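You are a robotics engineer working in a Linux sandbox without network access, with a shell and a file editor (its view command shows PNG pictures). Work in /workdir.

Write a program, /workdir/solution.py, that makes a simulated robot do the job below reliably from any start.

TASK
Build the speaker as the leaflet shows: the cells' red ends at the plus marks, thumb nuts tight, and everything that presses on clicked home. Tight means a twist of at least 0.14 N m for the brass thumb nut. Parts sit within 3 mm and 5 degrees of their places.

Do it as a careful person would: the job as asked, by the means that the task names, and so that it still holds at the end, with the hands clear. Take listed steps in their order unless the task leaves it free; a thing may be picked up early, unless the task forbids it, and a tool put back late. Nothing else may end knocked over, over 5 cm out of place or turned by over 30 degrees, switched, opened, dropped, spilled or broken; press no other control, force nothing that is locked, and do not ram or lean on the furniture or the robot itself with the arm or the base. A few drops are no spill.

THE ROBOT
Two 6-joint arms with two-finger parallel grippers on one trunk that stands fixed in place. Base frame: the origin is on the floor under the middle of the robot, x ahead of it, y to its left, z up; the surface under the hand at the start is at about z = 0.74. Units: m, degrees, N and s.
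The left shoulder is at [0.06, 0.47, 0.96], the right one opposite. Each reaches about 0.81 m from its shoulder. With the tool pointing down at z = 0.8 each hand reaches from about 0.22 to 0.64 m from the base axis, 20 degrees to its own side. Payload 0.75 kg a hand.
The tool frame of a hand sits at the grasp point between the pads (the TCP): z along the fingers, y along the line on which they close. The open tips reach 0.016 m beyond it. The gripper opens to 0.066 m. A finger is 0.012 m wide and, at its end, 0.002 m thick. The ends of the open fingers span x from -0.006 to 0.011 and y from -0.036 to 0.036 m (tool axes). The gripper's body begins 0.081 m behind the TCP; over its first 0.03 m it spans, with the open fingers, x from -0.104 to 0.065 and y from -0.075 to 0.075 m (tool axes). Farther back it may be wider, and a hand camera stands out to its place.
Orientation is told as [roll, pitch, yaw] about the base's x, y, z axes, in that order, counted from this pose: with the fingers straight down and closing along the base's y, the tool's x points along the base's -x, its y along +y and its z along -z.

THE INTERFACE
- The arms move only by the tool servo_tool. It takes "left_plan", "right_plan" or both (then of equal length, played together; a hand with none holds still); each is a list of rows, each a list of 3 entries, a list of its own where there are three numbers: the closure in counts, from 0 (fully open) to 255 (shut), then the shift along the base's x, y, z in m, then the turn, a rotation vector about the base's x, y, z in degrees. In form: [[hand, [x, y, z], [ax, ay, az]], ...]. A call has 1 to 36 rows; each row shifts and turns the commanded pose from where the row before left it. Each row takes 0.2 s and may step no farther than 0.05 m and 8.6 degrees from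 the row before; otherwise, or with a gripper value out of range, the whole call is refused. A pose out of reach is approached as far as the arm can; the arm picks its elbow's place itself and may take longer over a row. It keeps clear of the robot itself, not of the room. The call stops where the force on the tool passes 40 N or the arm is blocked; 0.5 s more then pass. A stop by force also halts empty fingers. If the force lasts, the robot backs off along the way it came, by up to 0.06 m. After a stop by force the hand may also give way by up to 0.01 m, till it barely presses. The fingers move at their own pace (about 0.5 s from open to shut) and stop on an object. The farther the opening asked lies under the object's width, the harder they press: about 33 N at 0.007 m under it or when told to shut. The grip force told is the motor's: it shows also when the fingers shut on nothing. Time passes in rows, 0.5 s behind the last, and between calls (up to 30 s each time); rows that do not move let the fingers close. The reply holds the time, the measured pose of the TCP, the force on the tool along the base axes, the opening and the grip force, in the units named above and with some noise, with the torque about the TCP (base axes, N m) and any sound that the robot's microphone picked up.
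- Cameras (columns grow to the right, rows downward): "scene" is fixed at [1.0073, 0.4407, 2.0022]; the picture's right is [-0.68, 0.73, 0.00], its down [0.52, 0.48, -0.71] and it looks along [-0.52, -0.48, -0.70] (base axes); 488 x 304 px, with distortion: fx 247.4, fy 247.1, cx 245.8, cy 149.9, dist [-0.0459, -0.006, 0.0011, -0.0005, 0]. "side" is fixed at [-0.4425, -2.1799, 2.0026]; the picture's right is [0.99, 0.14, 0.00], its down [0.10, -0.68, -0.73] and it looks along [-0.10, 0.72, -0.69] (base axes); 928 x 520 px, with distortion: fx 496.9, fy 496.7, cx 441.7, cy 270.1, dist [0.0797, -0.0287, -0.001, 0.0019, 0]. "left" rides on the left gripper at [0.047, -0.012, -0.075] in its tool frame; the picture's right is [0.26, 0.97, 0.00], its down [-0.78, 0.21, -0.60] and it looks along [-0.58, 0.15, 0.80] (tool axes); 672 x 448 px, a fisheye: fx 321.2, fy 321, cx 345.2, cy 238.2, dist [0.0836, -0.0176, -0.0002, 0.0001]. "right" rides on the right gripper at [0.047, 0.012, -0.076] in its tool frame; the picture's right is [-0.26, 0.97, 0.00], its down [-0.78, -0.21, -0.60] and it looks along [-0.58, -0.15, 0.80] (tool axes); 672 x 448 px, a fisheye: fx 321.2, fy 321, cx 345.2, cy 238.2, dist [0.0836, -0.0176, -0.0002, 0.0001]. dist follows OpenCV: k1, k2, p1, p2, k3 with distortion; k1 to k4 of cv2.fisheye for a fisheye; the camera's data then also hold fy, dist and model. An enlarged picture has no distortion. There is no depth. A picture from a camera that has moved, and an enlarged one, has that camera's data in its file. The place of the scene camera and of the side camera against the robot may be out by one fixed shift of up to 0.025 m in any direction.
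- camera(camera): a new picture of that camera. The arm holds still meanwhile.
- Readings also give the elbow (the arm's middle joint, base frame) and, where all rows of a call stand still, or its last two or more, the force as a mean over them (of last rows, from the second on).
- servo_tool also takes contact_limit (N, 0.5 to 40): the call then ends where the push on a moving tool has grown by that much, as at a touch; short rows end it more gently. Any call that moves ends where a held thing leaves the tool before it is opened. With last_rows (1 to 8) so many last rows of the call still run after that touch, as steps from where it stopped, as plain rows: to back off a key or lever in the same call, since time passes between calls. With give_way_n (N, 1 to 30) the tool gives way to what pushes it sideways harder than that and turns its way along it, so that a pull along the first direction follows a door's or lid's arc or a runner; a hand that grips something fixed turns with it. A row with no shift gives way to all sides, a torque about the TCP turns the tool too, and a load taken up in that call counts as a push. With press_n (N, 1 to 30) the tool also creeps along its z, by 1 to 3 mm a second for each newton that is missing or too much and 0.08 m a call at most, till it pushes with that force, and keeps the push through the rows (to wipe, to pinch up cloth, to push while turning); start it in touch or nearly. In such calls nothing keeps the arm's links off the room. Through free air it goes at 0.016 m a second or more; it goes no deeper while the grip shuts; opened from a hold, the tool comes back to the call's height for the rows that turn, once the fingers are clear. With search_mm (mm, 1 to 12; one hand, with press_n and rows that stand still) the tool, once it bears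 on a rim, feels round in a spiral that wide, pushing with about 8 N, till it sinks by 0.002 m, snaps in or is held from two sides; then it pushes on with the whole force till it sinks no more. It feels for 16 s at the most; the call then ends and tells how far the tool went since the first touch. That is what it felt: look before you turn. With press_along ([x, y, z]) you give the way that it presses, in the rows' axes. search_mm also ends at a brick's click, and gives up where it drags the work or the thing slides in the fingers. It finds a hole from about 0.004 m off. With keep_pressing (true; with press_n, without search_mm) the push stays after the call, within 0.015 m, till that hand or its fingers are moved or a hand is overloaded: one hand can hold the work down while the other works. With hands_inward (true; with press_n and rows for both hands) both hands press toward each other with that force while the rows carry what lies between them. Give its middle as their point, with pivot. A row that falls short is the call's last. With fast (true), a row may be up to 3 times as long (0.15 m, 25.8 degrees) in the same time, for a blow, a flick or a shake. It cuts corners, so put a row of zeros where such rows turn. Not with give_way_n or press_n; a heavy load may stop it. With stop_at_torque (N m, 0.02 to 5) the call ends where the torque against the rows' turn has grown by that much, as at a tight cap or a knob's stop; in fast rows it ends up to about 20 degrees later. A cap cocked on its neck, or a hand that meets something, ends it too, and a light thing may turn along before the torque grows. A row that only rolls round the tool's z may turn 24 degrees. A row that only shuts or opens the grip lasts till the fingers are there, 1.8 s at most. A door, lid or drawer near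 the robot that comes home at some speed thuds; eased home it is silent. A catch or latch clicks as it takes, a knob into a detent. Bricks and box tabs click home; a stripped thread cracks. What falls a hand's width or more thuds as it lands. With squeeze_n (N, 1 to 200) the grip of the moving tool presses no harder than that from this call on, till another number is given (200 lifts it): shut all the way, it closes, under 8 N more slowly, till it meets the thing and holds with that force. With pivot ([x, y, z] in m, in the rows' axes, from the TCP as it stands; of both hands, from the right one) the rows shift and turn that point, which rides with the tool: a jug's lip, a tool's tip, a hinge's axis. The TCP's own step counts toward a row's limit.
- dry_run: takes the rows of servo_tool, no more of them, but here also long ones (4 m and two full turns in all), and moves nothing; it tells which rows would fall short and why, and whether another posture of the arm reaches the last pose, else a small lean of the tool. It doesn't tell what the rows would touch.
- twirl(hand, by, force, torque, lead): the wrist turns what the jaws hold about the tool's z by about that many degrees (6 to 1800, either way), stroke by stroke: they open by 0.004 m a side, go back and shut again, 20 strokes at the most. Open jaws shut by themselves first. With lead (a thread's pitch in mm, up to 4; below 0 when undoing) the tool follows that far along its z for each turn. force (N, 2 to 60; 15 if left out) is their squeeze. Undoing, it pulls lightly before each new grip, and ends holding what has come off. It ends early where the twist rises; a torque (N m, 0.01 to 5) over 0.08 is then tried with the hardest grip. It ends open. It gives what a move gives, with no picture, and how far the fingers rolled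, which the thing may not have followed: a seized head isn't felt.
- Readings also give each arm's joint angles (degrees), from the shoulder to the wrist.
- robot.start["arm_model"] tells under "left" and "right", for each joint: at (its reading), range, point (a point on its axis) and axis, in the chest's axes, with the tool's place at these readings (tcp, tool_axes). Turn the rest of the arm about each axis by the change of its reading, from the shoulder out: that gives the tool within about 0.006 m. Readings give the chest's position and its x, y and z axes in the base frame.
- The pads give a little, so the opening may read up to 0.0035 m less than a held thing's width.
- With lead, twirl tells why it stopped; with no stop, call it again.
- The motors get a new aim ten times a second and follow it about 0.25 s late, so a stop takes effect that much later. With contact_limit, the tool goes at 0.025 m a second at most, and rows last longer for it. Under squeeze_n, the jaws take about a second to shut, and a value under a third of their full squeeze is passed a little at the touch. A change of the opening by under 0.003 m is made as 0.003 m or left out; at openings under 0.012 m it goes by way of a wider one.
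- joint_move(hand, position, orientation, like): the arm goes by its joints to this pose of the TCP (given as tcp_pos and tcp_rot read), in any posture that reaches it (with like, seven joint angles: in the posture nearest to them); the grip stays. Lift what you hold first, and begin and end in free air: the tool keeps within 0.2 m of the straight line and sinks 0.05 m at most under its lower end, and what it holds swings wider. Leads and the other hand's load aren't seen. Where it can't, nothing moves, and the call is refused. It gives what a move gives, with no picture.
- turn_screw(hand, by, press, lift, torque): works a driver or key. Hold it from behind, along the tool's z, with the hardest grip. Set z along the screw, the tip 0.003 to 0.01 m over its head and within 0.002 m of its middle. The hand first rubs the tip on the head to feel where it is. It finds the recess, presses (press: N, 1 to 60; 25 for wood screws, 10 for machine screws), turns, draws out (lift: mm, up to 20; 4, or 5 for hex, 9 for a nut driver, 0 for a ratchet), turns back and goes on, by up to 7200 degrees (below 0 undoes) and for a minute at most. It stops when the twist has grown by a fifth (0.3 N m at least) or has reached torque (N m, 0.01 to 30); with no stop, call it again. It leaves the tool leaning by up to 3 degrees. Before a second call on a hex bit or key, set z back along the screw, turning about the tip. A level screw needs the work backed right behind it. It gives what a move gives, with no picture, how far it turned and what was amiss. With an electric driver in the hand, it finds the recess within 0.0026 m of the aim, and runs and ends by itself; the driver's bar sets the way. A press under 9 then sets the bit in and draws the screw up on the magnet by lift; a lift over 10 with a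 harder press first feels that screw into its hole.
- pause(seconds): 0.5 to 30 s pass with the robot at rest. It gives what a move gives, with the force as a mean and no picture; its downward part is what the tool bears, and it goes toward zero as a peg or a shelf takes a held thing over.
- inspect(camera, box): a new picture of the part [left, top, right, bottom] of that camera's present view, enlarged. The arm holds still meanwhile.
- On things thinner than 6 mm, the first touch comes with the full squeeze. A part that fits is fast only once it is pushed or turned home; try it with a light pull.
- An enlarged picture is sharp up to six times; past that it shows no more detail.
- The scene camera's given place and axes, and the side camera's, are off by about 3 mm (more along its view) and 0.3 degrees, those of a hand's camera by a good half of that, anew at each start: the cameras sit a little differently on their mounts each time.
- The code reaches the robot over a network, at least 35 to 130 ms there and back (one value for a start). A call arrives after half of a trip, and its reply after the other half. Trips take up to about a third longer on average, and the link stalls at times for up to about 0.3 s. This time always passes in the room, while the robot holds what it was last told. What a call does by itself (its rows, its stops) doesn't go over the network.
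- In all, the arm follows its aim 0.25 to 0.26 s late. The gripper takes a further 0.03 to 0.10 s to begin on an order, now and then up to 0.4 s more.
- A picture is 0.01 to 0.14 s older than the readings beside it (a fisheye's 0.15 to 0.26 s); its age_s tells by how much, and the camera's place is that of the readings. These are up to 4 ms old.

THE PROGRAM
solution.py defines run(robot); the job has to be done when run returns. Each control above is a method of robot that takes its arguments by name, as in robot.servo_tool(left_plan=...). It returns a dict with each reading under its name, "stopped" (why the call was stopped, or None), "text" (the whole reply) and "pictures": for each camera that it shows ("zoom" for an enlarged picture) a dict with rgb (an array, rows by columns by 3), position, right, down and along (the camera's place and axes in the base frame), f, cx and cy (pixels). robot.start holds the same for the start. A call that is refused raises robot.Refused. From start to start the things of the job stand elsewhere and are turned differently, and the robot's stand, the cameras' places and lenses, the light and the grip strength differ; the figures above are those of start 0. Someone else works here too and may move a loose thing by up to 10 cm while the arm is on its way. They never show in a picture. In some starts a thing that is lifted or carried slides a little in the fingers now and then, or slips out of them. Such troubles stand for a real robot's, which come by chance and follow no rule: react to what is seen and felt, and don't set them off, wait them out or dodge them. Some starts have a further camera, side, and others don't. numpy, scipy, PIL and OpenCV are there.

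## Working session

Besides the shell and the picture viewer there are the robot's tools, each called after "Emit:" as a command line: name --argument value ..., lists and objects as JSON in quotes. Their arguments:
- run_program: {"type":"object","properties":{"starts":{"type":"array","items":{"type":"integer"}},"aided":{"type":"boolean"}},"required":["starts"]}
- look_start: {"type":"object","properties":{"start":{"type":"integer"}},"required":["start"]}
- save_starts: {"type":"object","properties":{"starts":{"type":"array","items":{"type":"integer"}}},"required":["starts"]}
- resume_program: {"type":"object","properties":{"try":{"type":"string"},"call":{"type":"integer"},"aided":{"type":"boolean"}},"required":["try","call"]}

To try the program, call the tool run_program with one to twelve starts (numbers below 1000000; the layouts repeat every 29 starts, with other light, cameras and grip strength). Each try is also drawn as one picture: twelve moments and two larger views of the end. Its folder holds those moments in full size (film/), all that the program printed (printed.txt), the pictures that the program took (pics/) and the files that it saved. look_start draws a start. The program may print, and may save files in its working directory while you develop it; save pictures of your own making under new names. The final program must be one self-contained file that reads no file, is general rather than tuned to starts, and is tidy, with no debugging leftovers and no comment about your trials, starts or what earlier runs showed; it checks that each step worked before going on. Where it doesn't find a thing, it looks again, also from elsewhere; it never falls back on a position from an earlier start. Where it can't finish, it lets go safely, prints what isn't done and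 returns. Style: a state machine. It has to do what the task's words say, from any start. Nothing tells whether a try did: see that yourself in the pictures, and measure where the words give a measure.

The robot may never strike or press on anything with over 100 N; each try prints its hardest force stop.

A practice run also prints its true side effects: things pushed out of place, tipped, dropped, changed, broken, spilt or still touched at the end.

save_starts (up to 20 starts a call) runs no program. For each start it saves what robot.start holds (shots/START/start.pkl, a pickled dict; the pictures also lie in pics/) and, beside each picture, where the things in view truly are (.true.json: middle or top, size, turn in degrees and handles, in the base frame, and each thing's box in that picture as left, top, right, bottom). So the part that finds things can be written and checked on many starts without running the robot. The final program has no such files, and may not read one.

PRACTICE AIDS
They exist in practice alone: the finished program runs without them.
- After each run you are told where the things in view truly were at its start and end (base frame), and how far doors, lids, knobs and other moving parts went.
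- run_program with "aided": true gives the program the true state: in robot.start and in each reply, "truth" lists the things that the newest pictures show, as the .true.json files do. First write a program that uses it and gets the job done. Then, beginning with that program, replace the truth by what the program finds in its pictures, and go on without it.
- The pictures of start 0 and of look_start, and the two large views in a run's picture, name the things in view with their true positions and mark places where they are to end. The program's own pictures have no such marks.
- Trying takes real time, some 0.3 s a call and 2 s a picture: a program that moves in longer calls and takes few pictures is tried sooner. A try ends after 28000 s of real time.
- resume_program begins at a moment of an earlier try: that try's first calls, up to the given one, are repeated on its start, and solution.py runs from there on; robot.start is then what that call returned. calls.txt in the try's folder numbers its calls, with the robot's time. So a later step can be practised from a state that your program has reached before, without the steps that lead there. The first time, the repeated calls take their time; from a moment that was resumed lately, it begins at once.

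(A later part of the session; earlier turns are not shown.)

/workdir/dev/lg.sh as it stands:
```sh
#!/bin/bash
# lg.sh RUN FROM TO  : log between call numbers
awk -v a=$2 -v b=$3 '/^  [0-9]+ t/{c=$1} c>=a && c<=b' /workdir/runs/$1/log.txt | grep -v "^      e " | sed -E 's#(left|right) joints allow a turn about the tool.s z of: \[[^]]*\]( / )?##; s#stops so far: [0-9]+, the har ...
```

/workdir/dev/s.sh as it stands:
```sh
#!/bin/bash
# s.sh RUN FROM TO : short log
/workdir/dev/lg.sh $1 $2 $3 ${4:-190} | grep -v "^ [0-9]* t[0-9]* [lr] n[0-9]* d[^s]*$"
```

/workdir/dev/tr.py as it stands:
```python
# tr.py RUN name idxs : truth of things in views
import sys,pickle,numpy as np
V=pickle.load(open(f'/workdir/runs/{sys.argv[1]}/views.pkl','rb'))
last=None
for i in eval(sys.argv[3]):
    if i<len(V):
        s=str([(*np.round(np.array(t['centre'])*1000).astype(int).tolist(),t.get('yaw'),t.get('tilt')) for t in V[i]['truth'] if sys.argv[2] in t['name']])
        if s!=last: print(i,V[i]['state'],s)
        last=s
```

```bash
cd /workdir && dev/s.sh 035_start3 105 165 170 | head -90;  python3 dev/tr.py 035_start3 cell "range(20,200)"
```

```text
STATE place call 107 step 0 cell left t179 real235
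DROPS 3 0.0 {0: 0.5, 4: 0.5, 6: 0.3}
!! place: the left arm was stopped: TEST DROP
STATE recover call 109 step 0 cell left t183 real239
STATE search call 111 step 0 cell left t185 real241
 view 36 left call 113 (390.7 103.1 968.2 | -1.2 2.0 -142.3)
 spot cell s0.72 (404.2 178.3 752.7 | -0.0 -0.1 -96.3) 
 spot cell s0.71 (403.2 176.4 759.2 | -0.0 -0.1 -96.6) 
 shell (330.2 -1.7 740.0 | 0.0 0.0 -91.2) edge 0.2731433963115282 trays ['(463.3 323.5 740.0 | 0.0 0.0 -3.1)', '(485.2 -320.8 740.0 | 0.0 0.0 -3.7)']
 stock front panel 1.00 (558.1 318.4 758.0 | 0.0 0.0 -93.1)
 stock grille 1.00 (509.0 -262.5 743.3 | -0.1 -0.1 0.0)
 stock grille 1.00 (500.2 -382.4 742.9 | 0.0 -0.0 -0.0)
 stock volume knob 0.81 (437.3 -318.4 743.4 | -0.0 0.0 -0.0)
 stock green cap 0.95 (381.4 -370.1 742.9 | 0.1 0.1 0.0)
 stock orange cap 1.00 (385.1 -315.3 744.0 | 0.0 -0.0 -0.0)
 stock driver 0.91 (586.9 -387.5 742.4 | 0.0 -0.2 -0.0)
 stock driver 0.91 (594.4 -267.7 742.7 | 0.2 0.2 0.0)
 stock white cap 0.96 (436.5 -234.7 742.9 | -0.1 0.1 0.0)
 stock tweeter 0.71 (411.1 -168.8 750.5 | 4.2 57.1 -94.2)
 stock tweeter 0.63 (439.6 -401.5 751.9 | -24.7 51.7 -64.5)
 stock cell 0.80 (475.5 249.9 752.2 | -0.0 -0.2 86.7)
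 stock amplifier board 0.85 (432.5 400.9 753.1 | -16.7 -2.0 -82.5)
 stock thumb nut 0.92 (367.5 294.0 740.6 | 0.1 0.3 -0.0)
 stock thumb nut 0.86 (364.4 236.1 741.0 | -0.0 -0.1 0.0)
 stock thumb nut 0.88 (374.0 410.7 741.7 | -0.1 0.2 0.0)
 stock thumb nut 0.88 (370.7 352.9 741.4 | 0.1 -0.4 -0.0)
 stock cell 0.72 (404.2 178.3 752.7 | -0.0 -0.1 -96.3)
STATE choose call 113 step 0 cell left t190 real245
 plan left lean 0 spot None
STATE pick call 113 step 0 cell left t190 real245
 view 37 left call 117 (402.0 168.9 811.8 | 0.4 0.1 129.2)
 pin cell s0.40 a0.40 sh1.00 t0.80 (400.5 182.4 757.2 | -0.0 -0.2 -97.1) d[0.13 -0.01 -0.81 -3.68 4.11 4.44]
STATE search call 117 step 0 cell left t197 real252
 view 38 left call 119 (423.9 179.7 968.7 | -0.3 1.3 -128.3)
 spot cell s0.78 (400.2 181.3 752.9 | 0.0 0.1 -95.1) 
 spot cell s0.83 (479.7 248.2 752.4 | 0.0 0.1 86.6) 
 spot cell s0.71 (477.8 247.4 757.9 | 0.0 0.3 86.5) 
 spot cell s0.82 (399.7 180.3 760.1 | -0.0 -0.0 -95.5) 
 spot cell s0.57 (476.6 247.3 758.1 | 0.0 -0.1 103.0) 
 view 39 left call 121 (426.4 330.5 951.6 | 0.3 -0.4 -76.6)
 spot cell s0.79 (474.2 249.1 752.9 | -0.0 -0.4 87.1) 
 view 40 left call 123 (398.6 42.7 941.0 | 4.6 -1.6 -12.1)
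 spot cell s0.76 (405.6 178.5 754.0 | -0.0 -0.1 -97.2) 
 spot cell s0.72 (404.2 176.1 760.3 | -0.0 -0.1 -97.4) 
 view 41 left call 125 (515.0 65.9 935.8 | 17.7 -8.1 -24.6)
 view 42 right call 128 (402.2 -116.4 943.8 | 0.6 -1.5 -113.7)
 view 43 left call 131 (582.8 320.8 938.6 | -1.1 -0.2 41.5)
 spot cell s0.81 (475.9 253.3 755.1 | -0.0 -0.5 86.8) 
 view 44 left call 133 (317.2 335.4 950.3 | 0.7 -0.2 -2.6)
 view 45 left call 135 (573.0 493.4 937.9 | -0.7 -0.4 89.7)
 shell (330.2 -1.7 740.0 | 0.0 0.0 -91.2) edge 0.2731433963115282 trays ['(463.3 323.5 740.0 | 0.0 0.0 -3.1)', '(485.2 -320.8 740.0 | 0.0 0.0 -3.7)']
 stock front panel 1.00 (558.1 318.4 758.0 | 0.0 0.0 -93.1)
 stock grille 1.00 (509.0 -262.5 743.3 | -0.1 -0.1 0.0)
 stock grille 1.00 (500.2 -382.4 742.9 | 0.0 -0.0 -0.0)
 stock volume knob 0.81 (437.3 -318.4 743.4 | -0.0 0.0 -0.0)
 stock green cap 0.95 (381.4 -370.1 742.9 | 0.1 0.1 0.0)
 stock orange cap 1.00 (385.1 -315.3 744.0 | 0.0 -0.0 -0.0)
 stock driver 0.91 (586.9 -387.5 742.4 | 0.0 -0.2 -0.0)
 stock driver 0.91 (594.4 -267.7 742.7 | 0.2 0.2 0.0)
 stock white cap 0.96 (436.5 -234.7 742.9 | -0.1 0.1 0.0)
 stock tweeter 0.71 (411.1 -168.8 750.5 | 4.2 57.1 -94.2)
 stock tweeter 0.63 (439.6 -401.5 751.9 | -24.7 51.7 -64.5)
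 stock amplifier board 0.85 (432.5 400.9 753.1 | -16.7 -2.0 -82.5)
 stock thumb nut 0.92 (367.5 294.0 740.6 | 0.1 0.3 -0.0)
 stock thumb nut 0.86 (364.4 236.1 741.0 | -0.0 -0.1 0.0)
 stock thumb nut 0.88 (374.0 410.7 741.7 | -0.1 0.2 0.0)
 stock thumb nut 0.88 (370.7 352.9 741.4 | 0.1 -0.4 -0.0)
 stock cell 0.63 (400.2 181.3 752.9 | 0.0 0.1 -95.1)
 stock cell 0.83 (479.7 248.2 752.4 | 0.0 0.1 86.6)
STATE choose call 135 step 0 cell left t229 real285
 plan left lean 6 spot None
STATE pick call 135 step 0 cell left t229 real285
 view 46 left call 139 (398.7 173.8 812.2 | -0.5 -6.1 -93.6)
 pin cell s0.44 a0.44 sh1.00 t0.80 (401.8 185.3 752.2 | 0.0 0.3 -97.9) d[-0.21 0.01 -2.84 1.62 3.96 -0.64]
STATE search call 139 step 0 cell left t235 real291
 view 47 left call 141 (418.5 191.1 970.3 | -0.1 1.9 -173.2)
 spot cell s0.85 (479.6 247.9 752.4 | -0.0 -0.0 87.2) 
 spot cell s0.80 (400.3 181.4 753.1 | 0.0 0.0 -95.5) 
 spot cell s0.59 (472.3 248.6 752.4 | 0.1 0.2 70.8) 
 spot cell s0.57 (406.8 179.6 753.3 | -0.0 -0.0 -111.3) 
 spot cell s0.78 (477.4 246.8 758.4 | 0.0 0.3 86.6) 
 spot cell s0.82 (399.6 180.1 760.1 | -0.0 -0.1 -95.7) 
 spot cell s0.61 (406.3 179.5 756.9 | 0.0 0.1 -111.5) 
 view 48 left call 143 (421.0 339.4 950.5 | 0.1 -0.7 -170.6)
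 spot cell s0.81 (474.3 249.1 752.6 | -0.0 -0.3 87.0) 
 view 49 left call 145 (412.4 41.8 941.1 | 0.3 0.7 139.9)
 spot cell s0.76 (405.9 177.8 753.7 | -0.0 -0.1 -96.3) 
 spot cell s0.76 (404.9 174.9 759.5 | -0.0 -0.0 -96.2) 
 view 50 left call 147 (512.5 64.3 930.5 | 17.3 -6.8 -22.3)
 view 51 right call 151 (410.9 -111.1 937.5 | -0.5 -0.8 116.5)
20 take_stock [(479, 244, 753, -92.0, 0), (431, 246, 753, -92.0, 0)]
36 search [(479, 244, 753, -92.0, 0), (399, 175, 760, -93.0, 21)]
```

```bash
cd /workdir && dev/s.sh 035_start46 834 880 170 | grep -v "stock" | head -60; python3 dev/tr.py 035_start46 tweeter "range(130,150)"; timeout 100 python3 dev/vw.py 035_start46 "[139,140,141,142,148,149,150,154]" 400 4
```

```text
 view 139 right call 836 (429.2 -383.4 956.1 | 0.1 0.2 105.1)
 spot tweeter s0.65 (421.0 -242.4 743.7 | 0.1 -0.1 -0.0) 
 spot tweeter s0.59 (426.6 -245.9 743.5 | 0.1 -0.0 -0.0) 
 spot lying tweeter s0.79 (410.6 -234.0 751.3 | 54.4 -17.8 162.0) 
 spot lying tweeter s0.58 (418.8 -253.0 752.0 | 11.1 56.2 -101.2) 
 spot lying tweeter s0.58 (421.7 -228.8 752.3 | -17.6 -54.5 72.1) 
 spot lying tweeter s0.59 (411.8 -253.0 752.1 | 26.4 50.9 -117.4) 
 spot lying tweeter s0.58 (418.9 -232.9 752.5 | -9.4 -56.5 80.6) 
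 spot lying tweeter s0.57 (415.3 -242.6 753.0 | 53.6 20.2 -159.3) 
 shell (337.7 -68.6 741.1 | -0.1 -0.0 -95.0) edge 0.26783602140650986 trays ['(473.1 255.5 740.0 | 0.0 0.0 6.5)', '(481.8 -384.2 740.0 | 0.0 0.0 -3.3)']
STATE choose call 836 step 13 tweeter right t1109 real1873
 plan right lean 70 spot (378.4 -72.2 791.1 | -0.1 -0.0 -95.0)
STATE pick call 836 step 13 tweeter right t1109 real1888
 view 140 right call 840 (439.9 -242.1 806.3 | -22.5 -2.5 32.9)
 pin tweeter s0.69 a0.69 sh0.96 t0.70 (410.3 -232.5 747.9 | 54.4 -18.0 -28.2) d[-0.19 -0.58 -0.19 -0.31 1.5 -3.37]
 spot lying tweeter s0.71 (410.4 -232.6 747.6 | 54.4 -17.9 161.8) 
 view 141 right call 843 (429.7 -237.4 780.1 | -22.1 -2.6 33.3)
 pin tweeter s0.67 a0.67 sh1.00 t0.70 (410.2 -232.9 749.0 | 54.5 -17.7 -27.9) d[-0.16 -0.49 0.32 -0.08 -0.35 1.06]
STATE set_down call 849 step 13 tweeter right t1144 real1938
 view 142 right call 852 (379.1 -71.5 854.4 | -38.3 37.5 135.9)
 pin tweeter s0.18 a0.60 sh0.78 t0.00 (371.2 -63.9 833.7 | 2.1 -1.9 135.5) d[2.16 2.14 -0.01 -0.95 0.83 -0.25]
 pin front panel s0.66 a0.66 sh0.85 t0.86 (335.7 -66.5 784.3 | -0.4 0.5 -94.8) d[-0.5 -0.29 0.26 -1.88 2.07 -2.68]
STATE choose call 858 step 13 tweeter right t1160 real2002
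 plan right lean 0 spot None
STATE pick call 858 step 13 tweeter right t1160 real2002
 view 143 right call 862 (388.4 -58.6 866.1 | 1.0 -0.7 -128.6)
 pin tweeter s1.00 a1.00 sh1.00 t1.00 (377.9 -68.5 788.1 | -0.3 0.0 55.2) d[0.46 0.13 0. 0.02 0.96 -3.07]
 spot upturned tweeter s0.67 (378.1 -68.3 806.3 | -0.9 -0.8 83.1) 
 view 144 right call 867 (380.3 -65.8 829.3 | 0.2 0.0 -45.1)
 pin tweeter s0.98 a0.98 sh1.00 t1.00 (378.2 -68.8 787.6 | -0.4 -0.0 55.2) d[0.06 -0.07 0. 0.22 -0.29 -0.47]
 spot upturned tweeter s0.61 (378.9 -67.9 812.0 | -0.8 -0.3 43.4) 
STATE place call 873 step 13 tweeter right t1178 real2024
 view 145 right call 876 (331.9 -171.7 847.8 | 0.4 0.0 -50.0)
 pin tweeter s0.75 a0.75 sh0.74 t1.00 (330.7 -174.5 819.8 | -0.6 -0.5 65.3) d[0.32 -0.16 0. -0.36 -0.75 -0.66]
 pin front panel s0.82 a0.82 sh0.55 t1.00 (340.2 -71.4 783.9 | -0.3 -0.1 -95.3) d[0.13 -0.19 -0.26 2.61 -2.83 -3.11]
 view 146 right call 878 (330.2 -182.5 824.5 | -0.0 -0.4 111.9)
 pin tweeter s0.70 a0.70 sh0.74 t1.00 (328.7 -185.7 796.7 | -0.1 0.2 64.5) d[-0.27 0.13 -0. -0.13 -0.14 0.17]
 pin front panel s0.84 a0.84 sh0.43 t1.00 (339.4 -71.0 781.7 | 0.2 0.5 -95.0) d[-0.6 0.47 0.35 -0.74 0.4 -2.26]
STATE insert call 878 step 13 tweeter right t1183 real2033
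130 check [(375, -293, 755, 76.0, 0), (437, -454, 755, 88.0, 0)]
133 search [(375, -293, 755, 76.0, 0), (426, -236, 750, 72.0, 91)]
136 place [(358, 49, 818, 111.0, 2), (426, -236, 750, 72.0, 91)]
137 place [(350, 45, 812, 111.0, 1), (426, -236, 750, 72.0, 91)]
138 check [(350, 44, 794, 111.0, 0), (426, -236, 750, 72.0, 91)]
142 set_down [(350, 44, 794, 111.0, 0), (374, -65, 846, -68.0, 2)]
143 pick [(350, 44, 794, 111.0, 0), (381, -69, 801, -68.0, 0)]
145 place [(350, 44, 794, 111.0, 0), (334, -174, 835, -58.0, 1)]
146 place [(350, 44, 794, 111.0, 0), (333, -185, 812, -58.0, 0)]
147 check [(350, 44, 794, 111.0, 0), (334, -183, 794, -57.0, 0)]
```

View /tmp/a.png

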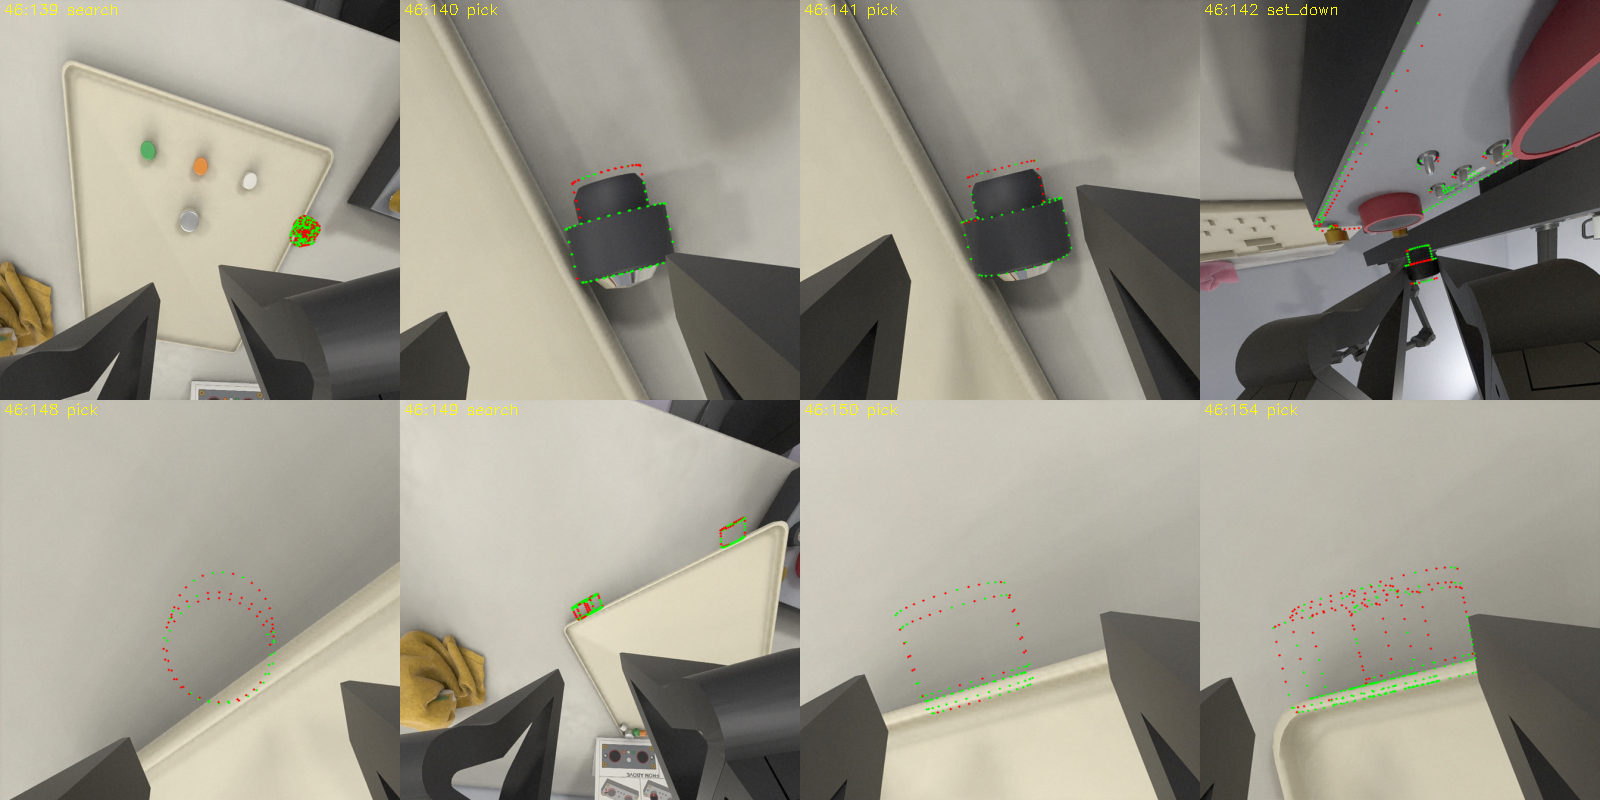

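```bash
cd /workdir && dev/s.sh 035_start44 415 475 150 | grep -v "stock [^t]" | head -64; python3 dev/tr.py 035_start44 nut "range(70,125)" | cut -c1-200
```

```text
 view 86 left call 417 (282.9 194.8 807.2 | -0.8 -5.9 -95.4)
 pin thumb nut s0.90 a0.90 sh1.00 t1.00 (288.4 203.0 742.3 | -0.3 0.1 -100.0) d[-0.28 -0.22 -0. 1.47 -3.88 -0.26]
 spot upturned thumb nut s0.93 (288.3 203.1 758.4 | 0.3 -0.3 -97.5) 
STATE choose call 417 step 6 thumb nut left t616 real884
 plan left lean 140 spot (348.5 376.5 757.8 | 27.7 47.9 -120.0)
STATE pick call 417 step 6 thumb nut left t616 real897
 view 87 left call 421 (284.8 198.8 806.9 | -12.2 -35.0 -108.8)
 pin thumb nut s0.58 a0.92 sh1.00 t0.33 (289.5 204.3 758.5 | 1.0 -0.8 33.0) d[-0.46 -0.7 0. 1.21 1.2 0.07]
 spot thumb nut s0.74 (289.7 204.1 742.4 | -0.9 0.6 0.0) 
 spot lying thumb nut s0.62 (303.3 219.5 754.9 | -57.3 -0.9 0.9) 
STATE choose call 421 step 6 thumb nut left t634 real914
 plan left lean 6 spot (392.5 0.0 740.0 | 0.0 0.0 0.0)
STATE pick call 421 step 6 thumb nut left t634 real922
 view 88 left call 425 (287.1 191.0 808.2 | 0.2 -6.2 -76.6)
 pin thumb nut s0.89 a0.89 sh1.00 t1.00 (288.5 203.3 742.3 | -0.4 0.4 -100.0) d[0.24 0.46 -0. -1.26 -0.8 -0.1]
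 view 89 left call 427 (286.8 202.2 776.7 | -0.7 -6.3 -92.3)
 pin thumb nut s0.89 a0.89 sh1.00 t1.00 (287.9 203.6 742.4 | -0.3 0.5 -100.0) d[-0.11 0.08 -0. -0.62 0.26 0.11]
 spot upturned thumb nut s0.88 (287.8 203.7 758.5 | -0.0 -0.4 179.2) 
STATE choose call 427 step 6 thumb nut left t651 real938
 plan left lean 140 spot (348.5 376.5 757.8 | 27.7 47.9 -120.0)
STATE pick call 427 step 6 thumb nut left t651 real955
 view 90 left call 431 (284.7 200.1 806.5 | -12.5 -35.1 -109.5)
 pin thumb nut s0.59 a0.93 sh1.00 t0.33 (289.5 204.5 758.6 | 1.0 -0.8 27.6) d[-0.44 -0.96 0.01 1.64 0.76 0.16]
 spot thumb nut s0.74 (289.7 204.2 742.6 | -0.9 0.6 -0.0) 
 spot lying thumb nut s0.62 (303.2 220.1 755.0 | -57.3 -1.7 1.7) 
STATE choose call 431 step 6 thumb nut left t672 real975
 plan left lean 6 spot (392.5 0.0 740.0 | 0.0 0.0 0.0)
STATE pick call 431 step 6 thumb nut left t672 real985
 view 91 left call 435 (286.5 191.7 808.8 | 0.2 -6.4 -75.6)
 pin thumb nut s0.88 a0.88 sh1.00 t1.00 (288.7 203.4 742.4 | -0.6 0.3 -100.0) d[0.28 0.28 0. -1.01 -0.82 -0.2]
 view 92 left call 437 (287.5 200.9 777.7 | -0.2 -6.1 -83.5)
 pin thumb nut s0.88 a0.88 sh1.00 t1.00 (287.8 203.6 742.1 | -0.4 0.5 -100.0) d[-0.16 0.28 -0. -0.94 0.15 -0.27]
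 spot upturned thumb nut s0.89 (287.8 203.7 758.1 | -0.0 -0.4 168.6) 
STATE choose call 437 step 6 thumb nut left t690 real1003
 plan left lean 140 spot (348.5 376.5 757.8 | 27.7 47.9 -120.0)
STATE pick call 437 step 6 thumb nut left t690 real1018
 view 93 left call 441 (283.0 199.7 806.0 | -12.8 -35.1 -110.3)
 pin thumb nut s0.58 a0.91 sh1.00 t0.33 (289.4 204.4 758.7 | 1.0 -0.8 28.7) d[-0.42 -1.01 0.01 1.61 0.68 0.56]
 spot thumb nut s0.75 (289.7 204.2 742.7 | -1.0 0.6 -0.0) 
STATE choose call 441 step 6 thumb nut left t712 real1039
 plan left lean 6 spot (392.5 0.0 740.0 | 0.0 0.0 0.0)
STATE pick call 441 step 6 thumb nut left t712 real1048
 view 94 left call 445 (285.7 190.7 807.7 | 0.6 -6.6 -68.9)
 pin thumb nut s0.91 a0.91 sh1.00 t1.00 (288.4 203.3 742.2 | -0.6 0.4 -100.0) d[0.23 0.42 -0. -1.24 -0.89 -0.52]
 view 95 left call 447 (287.8 201.5 777.3 | -0.4 -6.2 -86.6)
 pin thumb nut s0.87 a0.87 sh1.00 t1.00 (288.1 203.7 742.1 | -0.4 0.5 -100.0) d[-0.07 0.16 -0. -0.29 0.41 -0.11]
 spot upturned thumb nut s0.89 (288.1 203.8 758.0 | 0.0 -0.4 -174.1) 
STATE choose call 447 step 6 thumb nut left t729 real1065
 plan left lean 140 spot (348.5 376.5 757.8 | 27.7 47.9 -120.0)
STATE pick call 447 step 6 thumb nut left t729 real1082
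 view 96 left call 451 (281.7 199.4 805.5 | -18.7 -32.6 -119.3)
 pin thumb nut s0.57 a0.57 sh1.00 t0.83 (291.8 213.0 753.8 | 0.7 0.0 121.2) d[0.41 -0.68 0.01 3.71 9.2 -4.2]
 spot thumb nut s0.70 (289.6 204.1 742.4 | -0.8 0.7 -0.0) 
STATE choose call 451 step 6 thumb nut left t751 real1103
!! SKIPPED thumb nut
 plan left lean 6 spot (392.5 0.0 740.0 | 0.0 0.0 0.0)
STATE pick call 451 step 7 thumb nut left t751 real1113
 view 97 left call 455 (286.9 191.1 807.6 | 0.1 -6.7 -78.1)
 pin thumb nut s0.89 a0.89 sh1.00 t1.00 (288.6 203.3 742.0 | -0.5 0.4 -100.0) d[0.31 0.26 0. -0.99 -0.84 -0.39]
 view 98 left call 457 (287.6 201.5 777.1 | -0.4 -6.2 -87.2)
 pin thumb nut s0.87 a0.87 sh1.00 t1.00 (287.7 203.3 742.4 | -0.3 0.4 -100.0) d[-0.07 0.2 -0. -0.9 0.06 0.34]
 spot upturned thumb nut s0.87 (287.6 203.5 758.4 | -0.1 -0.4 160.0) 
STATE choose call 457 step 7 thumb nut left t769 real1132
 plan left lean 140 spot (348.5 376.5 757.8 | 27.7 47.9 -120.0)
70 check [(332, 401, 750, 85.0, 0), (255, 113, 802, 59.0, 0), (291, 204, 750, -166.0, 180)]
73 place [(345, 101, 834, 42.0, 0), (255, 113, 802, 59.0, 0), (291, 204, 750, -166.0, 180)]
74 place [(336, 113, 815, 43.0, 0), (255, 113, 802, 59.0, 0), (291, 204, 750, -166.0, 180)]
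75 check [(336, 113, 802, 43.0, 0), (254, 114, 802, 59.0, 0), (291, 204, 750, -166.0, 180)]
77 search [(336, 113, 802, 43.0, 0), (327, 343, 750, 84.0, 0), (254, 114, 802, 59.0, 0), (291, 204, 750, -166.0, 180)]
80 set_down [(336, 113, 802, 43.0, 0), (400, -8, 788, 45.0, 1), (254, 114, 802, 59.0, 0), (291, 204, 750, -166.0, 180)]
81 pick [(336, 113, 802, 43.0, 0), (395, -2, 746, 47.0, 0), (254, 114, 802, 59.0, 0), (291, 204, 750, -166.0, 180)]
84 search [(336, 113, 802, 43.0, 0), (363, -26, 746, 48.0, 0), (254, 114, 802, 59.0, 0), (291, 204, 750, -166.0, 180)]
85 search [(336, 113, 802, 43.0, 0), (254, 114, 802, 59.0, 0), (291, 204, 750, -166.0, 180)]
103 pick [(336, 113, 802, 43.0, 0), (363, -26, 746, 48.0, 0), (254, 114, 802, 59.0, 0), (291, 204, 750, -166.0, 180)]
106 search [(336, 113, 802, 43.0, 0), (254, 114, 802, 59.0, 0), (291, 204, 750, -166.0, 180)]
112 set_down [(336, 113, 802, 43.0, 0), (254, 114, 802, 59.0, 0), (423, 312, 800, 125.0, 103)]
113 pick [(336, 113, 802, 43.0, 0), (254, 114, 802, 59.0, 0), (414, 305, 754, 120.0, 90)]
115 set_down [(336, 113, 802, 43.0, 0), (254, 114, 802, 59.0, 0), (327, -56, 844, -64.0, 2)]
116 pick [(336, 113, 802, 43.0, 0), (363, -26, 746, 48.0, 0), (254, 114, 802, 59.0, 0), (339, -49, 796, -64.0, 0)]
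119 place [(336, 113, 802, 43.0, 0), (254, 114, 802, 59.0, 0), (338, -108, 841, -73.0, 0)]
120 place [(336, 113, 802, 43.0, 0), (254, 114, 802, 59.0, 0), (336, -122, 817, -72.0, 0)]
121 check [(336, 113, 802, 42.0, 0), (254, 114, 802, 59.0, 0), (335, -121, 802, -63.0, 0)]
```

```bash
cd /workdir && cat src/d_view.py | sed -n '1,200p'; timeout 100 python3 dev/vw.py 035_start44 "[86,87,89,96]" 400 4 nofit
```

```text
# ---------------------------------------------------------------- pictures

TONES = {
    "red": lambda hue, sat, light: ((hue < 14) | (hue > 335)) & (sat > 0.33),
    "not red": lambda hue, sat, light: ~TONES["red"](hue, sat, light),
    "orange": lambda hue, sat, light: (hue > 12) & (hue < 42) & (sat > 0.5),
    "yellow": lambda hue, sat, light: (hue > 28) & (hue < 62) & (sat > 0.5),
    "green": lambda hue, sat, light: (hue > 85) & (hue < 175) & (sat > 0.22),
    "blue": lambda hue, sat, light: (hue > 192) & (hue < 245) & (sat > 0.36),
    "dark": lambda hue, sat, light: (light < 0.62) & ((sat < 0.4) | (light < 0.25)),
    "hole": lambda hue, sat, light: light < 0.5,
    "not dark": lambda hue, sat, light: light > 0.5,
    "grey": lambda hue, sat, light: (light > 0.2) & (sat < 0.33),
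    "pale": lambda hue, sat, light: (light > 0.55) & (sat < 0.38),
}


class Sighting:
    """A shape's pose as fitted to a picture, with the share of its edges that show and that agree."""

    def __init__(self, pose, agreement=0.0, shown=0.0, tone=0.0, spread=np.full(6, np.inf)):
        self.pose, self.agreement, self.shown, self.tone, self.spread = pose, agreement, shown, tone, spread

    @property
    def score(self):
        return self.agreement * min(1.0, self.tone + 0.3) * min(1.0, self.shown / 0.3)


class View:
    """An enlarged picture with its camera's pose and the things (shape, pose) that stand in the way."""

    def __init__(self, picture, camera, covers=()):
        self.camera, self.covers = camera, list(covers)
        self.focal, self.centre = picture["f"], np.array([picture["cx"], picture["cy"]])
        self.rgb = np.ascontiguousarray(picture["rgb"])
        self.image = cv2.GaussianBlur(255 * (self.rgb.astype(np.float32) / 255) ** 0.8, (0, 0), 1.0)
        self.size = np.array(self.rgb.shape[1::-1])
        rise = np.linalg.norm(self.image[:, 1:] - self.image[:, :-1], axis=2)
        self.faintest = max(1.5, 3.0 * float(np.median(rise)))
        self.masks = {}

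    def project(self, points):
        local = (points - self.camera[:3, 3]) @ self.camera[:3, :3]
        return local[..., :2] / np.maximum(local[..., 2:], 1e-3) * self.focal + self.centre

    def pixel_size(self, point):
        return max((point - self.camera[:3, 3]) @ self.camera[:3, 2], 0.03) / self.focal

    def inside(self, pixels):
        return ((pixels > 4) & (pixels < self.size - 5)).all(-1)

    def shows(self, points, others=()):
        seen = self.inside(self.project(points))
        for shape, pose in (*self.covers, *others):
            back = inverse(pose)
            seen[seen] = ~shape.hides(carry(back, self.camera[:3, 3]), carry(back, points[seen]))
        return seen

    def edges_of(self, shape, pose, others=()):
        """The shape's edge samples in plain sight, and their share of those that it does not hide itself (of 150,
        where it has more)."""
        eye = carry(inverse(pose), self.camera[:3, 3])
        edges = shape.edges(eye)
        edges = edges[~shape.hides(eye, edges[:, :3])]
        seen = self.shows(carry(pose, edges[:, :3]), others)
        return edges[seen], seen.sum() / np.clip(len(seen), 1, 150)

    def mask(self, tone):
        if tone not in self.masks:
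            hue, sat, value = cv2.split(cv2.cvtColor(cv2.GaussianBlur(self.rgb, (0, 0), 1.5).astype(np.float32) / 255,
                                                     cv2.COLOR_RGB2HSV))
            self.masks[tone] = TONES[tone](hue, sat, value / np.percentile(value, 75))
        return self.masks[tone]

    def sample(self, field, pixels):
        index = np.clip(np.round(pixels), 0, self.size - 1).astype(int)
        return field[index[..., 1], index[..., 0]]

    def tone_agreement(self, shape, pose, others=()):
        if not shape.spots:
            return 1.0
        points = carry(pose, [point for point, _ in shape.spots])
        seen = self.shows(points, (*others, (shape, pose)))
        hits = np.array([self.sample(self.mask(tone), pixel) for (_, tone), pixel in zip(shape.spots, self.project(points))])
        return hits[seen].mean() if seen.any() else 0.7

    def probe(self, pose, edges, span):
        """For each edge sample: how far across it the picture has an edge, how strong that is, and how the sample
        moves across with a nudge of the pose."""
        points = carry(pose, edges[:, :3])
        pixels = self.project(points)
        along = unit(self.project(points + 1e-4 * edges[:, 3:] @ pose[:3, :3].T) - pixels)
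        across = along[:, ::-1] * (1, -1)
        steps = np.arange(-span - 1.5, span + 1.51, 0.5)
        profile = 0
        for aside in (-3, -1, 1, 3):
            grid = (pixels[:, None] + steps[:, None] * across[:, None] + aside * along[:, None]).astype(np.float32)
            profile += cv2.remap(self.image, grid[..., 0], grid[..., 1], cv2.INTER_LINEAR, borderMode=cv2.BORDER_REPLICATE) / 4
        rise = np.linalg.norm(profile[:, 4:] - profile[:, :-4], axis=2)
        steps, middle = steps[3:-3], rise[:, 1:-1]
        peaks = (middle >= rise[:, :-2]) & (middle > rise[:, 2:]) & (middle > self.faintest)
        appeal = peaks * np.minimum(middle, 8 * self.faintest) * np.exp(-0.5 * (steps / (0.6 * span)) ** 2)
        best, rows = appeal.argmax(1), np.arange(len(edges))
        before, peak, after = (rise[rows, best + k] for k in range(3))
        offset = steps[best] + 0.25 * (before - after) / np.minimum(before - 2 * peak + after, -1e-6)
        strength = (appeal.max(1) > 0) * np.minimum(peak / (2.5 * self.faintest), 1) * self.inside(pixels)
        local = (points - self.camera[:3, 3]) @ self.camera[:3, :3]
        slope = self.focal / local[:, 2:] * np.c_[across, -(across * local[:, :2]).sum(1) / local[:, 2]] @ self.camera[:3, :3].T
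        return np.where(strength > 0, offset, 0), strength, np.c_[np.cross(points - pose[:3, 3], slope), slope]

    def fit(self, shape, guess, leeway, reach=3 * MM, others=(), start=None):
        """Moves the shape till its edges lie on the picture's. leeway is how far (turns, shifts; or their
        covariance) it may plausibly be from the guess, reach how far off the edges are sought at first."""
        prior = np.linalg.inv(np.diag(np.square(leeway)) if np.ndim(leeway) == 1 else leeway)
        pose = guess if start is None else start
        pixel = self.pixel_size(carry(pose, shape.middle))
        finest = max(2.0, 0.45 * MM / pixel)
        for k, span in enumerate(np.geomspace(np.clip(reach / pixel, finest, 40), finest, 9)):
            if k % 4 == 0:
                edges, shown = self.edges_of(shape, pose, others)
                if len(edges) < 8:
                    return Sighting(pose)
            offset, strength, jacobian = self.probe(pose, edges, span)
            step, astray = np.zeros(6), gap(guess, pose)
            noise = max(span / 3, 1.0) ** 2 * max(1.0, len(edges) / 40)
            for _ in range(4):
                weight = strength / (1 + ((offset - jacobian @ step) / (span / 2.5)) ** 2) ** 2 / noise
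                information = jacobian.T @ (jacobian * weight[:, None]) + prior
                step = np.linalg.solve(information, jacobian.T @ (weight * offset) + prior @ astray)
            pose = nudge(pose, step)
        offset, strength, _ = self.probe(pose, edges, 1.5 * finest)
        agreement = np.mean(strength * (np.abs(offset) < 0.7 * finest))
        return Sighting(pose, agreement, shown, self.tone_agreement(shape, pose, others),
                        np.sqrt(np.diag(np.linalg.inv(information))))

    def edge_field(self, blur):
        """How clearly edges run at each pixel, with the direction as a doubled angle."""
        image = cv2.GaussianBlur(self.image, (0, 0), max(0.5, blur / 3))
        gx, gy = cv2.Sobel(image, -1, 1, 0) / 8, cv2.Sobel(image, -1, 0, 1) / 8
        field = np.dstack([(gx * gx - gy * gy).sum(2), 2 * (gx * gy).sum(2)])
        field /= np.linalg.norm(field, axis=2, keepdims=True) + (2.5 * self.faintest / max(1, blur / 2)) ** 2
        return cv2.GaussianBlur(field, (0, 0), max(0.5, blur / 2))

    def seek(self, shape, around, extent, turns=(0.0,), pitch=2 * MM, count=5, others=()):
        """Likely poses of a shape within an extent (x, y) of a pose, turned about the vertical by one of the turns."""
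        xs, ys = (np.arange(-half, half + 1e-9, pitch) for half in extent)
        places = (np.array(np.meshgrid(xs, ys, [0.0])).reshape(3, -1).T + around[:3, 3]).astype(np.float32)
        places = places[self.inside(self.project(places + around[:3, :3] @ shape.middle))]
        if not len(places):
            return []
        rotations = [about_z(angle) @ around[:3, :3] for angle in turns]
        known = self.open_sky(others)
        tones = np.ones((len(rotations), len(places)), np.float32)
        if shape.spots:
            tones[:] = 0
            fields = {tone: np.where(known, self.mask(tone), np.float32(0.5)) for tone in {t for _, t in shape.spots}}
            for row, rotation in zip(tones, rotations):
                for point, tone in shape.spots:
                    row += self.sample(fields[tone], self.project(places + rotation @ point)) / len(shape.spots)
        floor = max(0.6 * tones.max(), np.sort(tones, axis=None)[-min(tones.size, 40000)])
        field = self.edge_field(pitch / self.pixel_size(places.mean(0))) * known[..., None]
        lines = np.vstack(shape.top_lines)
        lines = lines[np.linspace(0, len(lines) - 1, min(len(lines), 90)).astype(int)]
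        ranked = []
        for row, rotation in zip(tones, rotations):
            kept = places[row >= floor]
            if len(kept):
                points = kept[:, None] + lines[:, :3] @ rotation.T * MM
                pixels = self.project(points)
                along = unit(self.project(points + lines[:, 3:] @ rotation.T * 1e-4) - pixels)
                seen = self.sample(field, pixels)
                match = (seen[..., 0] * (along[..., 1] ** 2 - along[..., 0] ** 2) - seen[..., 1] * 2 * along.prod(-1)).mean(1)
                score = (match + 0.1) * row[row >= floor] ** 2
                ranked += [(score[k], frame(rotation, kept[k])) for k in np.argsort(-score)[:400]]
        chosen = []
        for _, pose in sorted(ranked, key=lambda entry: -entry[0])[:3000]:
            if all(np.abs(carry(pose, shape.corners) - carry(other, shape.corners)).max() > 3.5 * pitch for other in chosen):
                chosen.append(pose)
                if len(chosen) == count:
                    break
        return chosen

    def open_sky(self, others=()):
        """The pixels that no cover hides, without the picture's border."""
        known = np.zeros(self.rgb.shape[:2], np.uint8)
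        known[2:-2, 2:-2] = 1
        for shape, pose in (*self.covers, *others):
            for points in shape.hulls:
                pixels = np.clip(self.project(carry(pose, points)), -2e4, 2e4).astype(np.int32)
                cv2.fillConvexPoly(known, cv2.convexHull(pixels), 0)
        return known > 0
```

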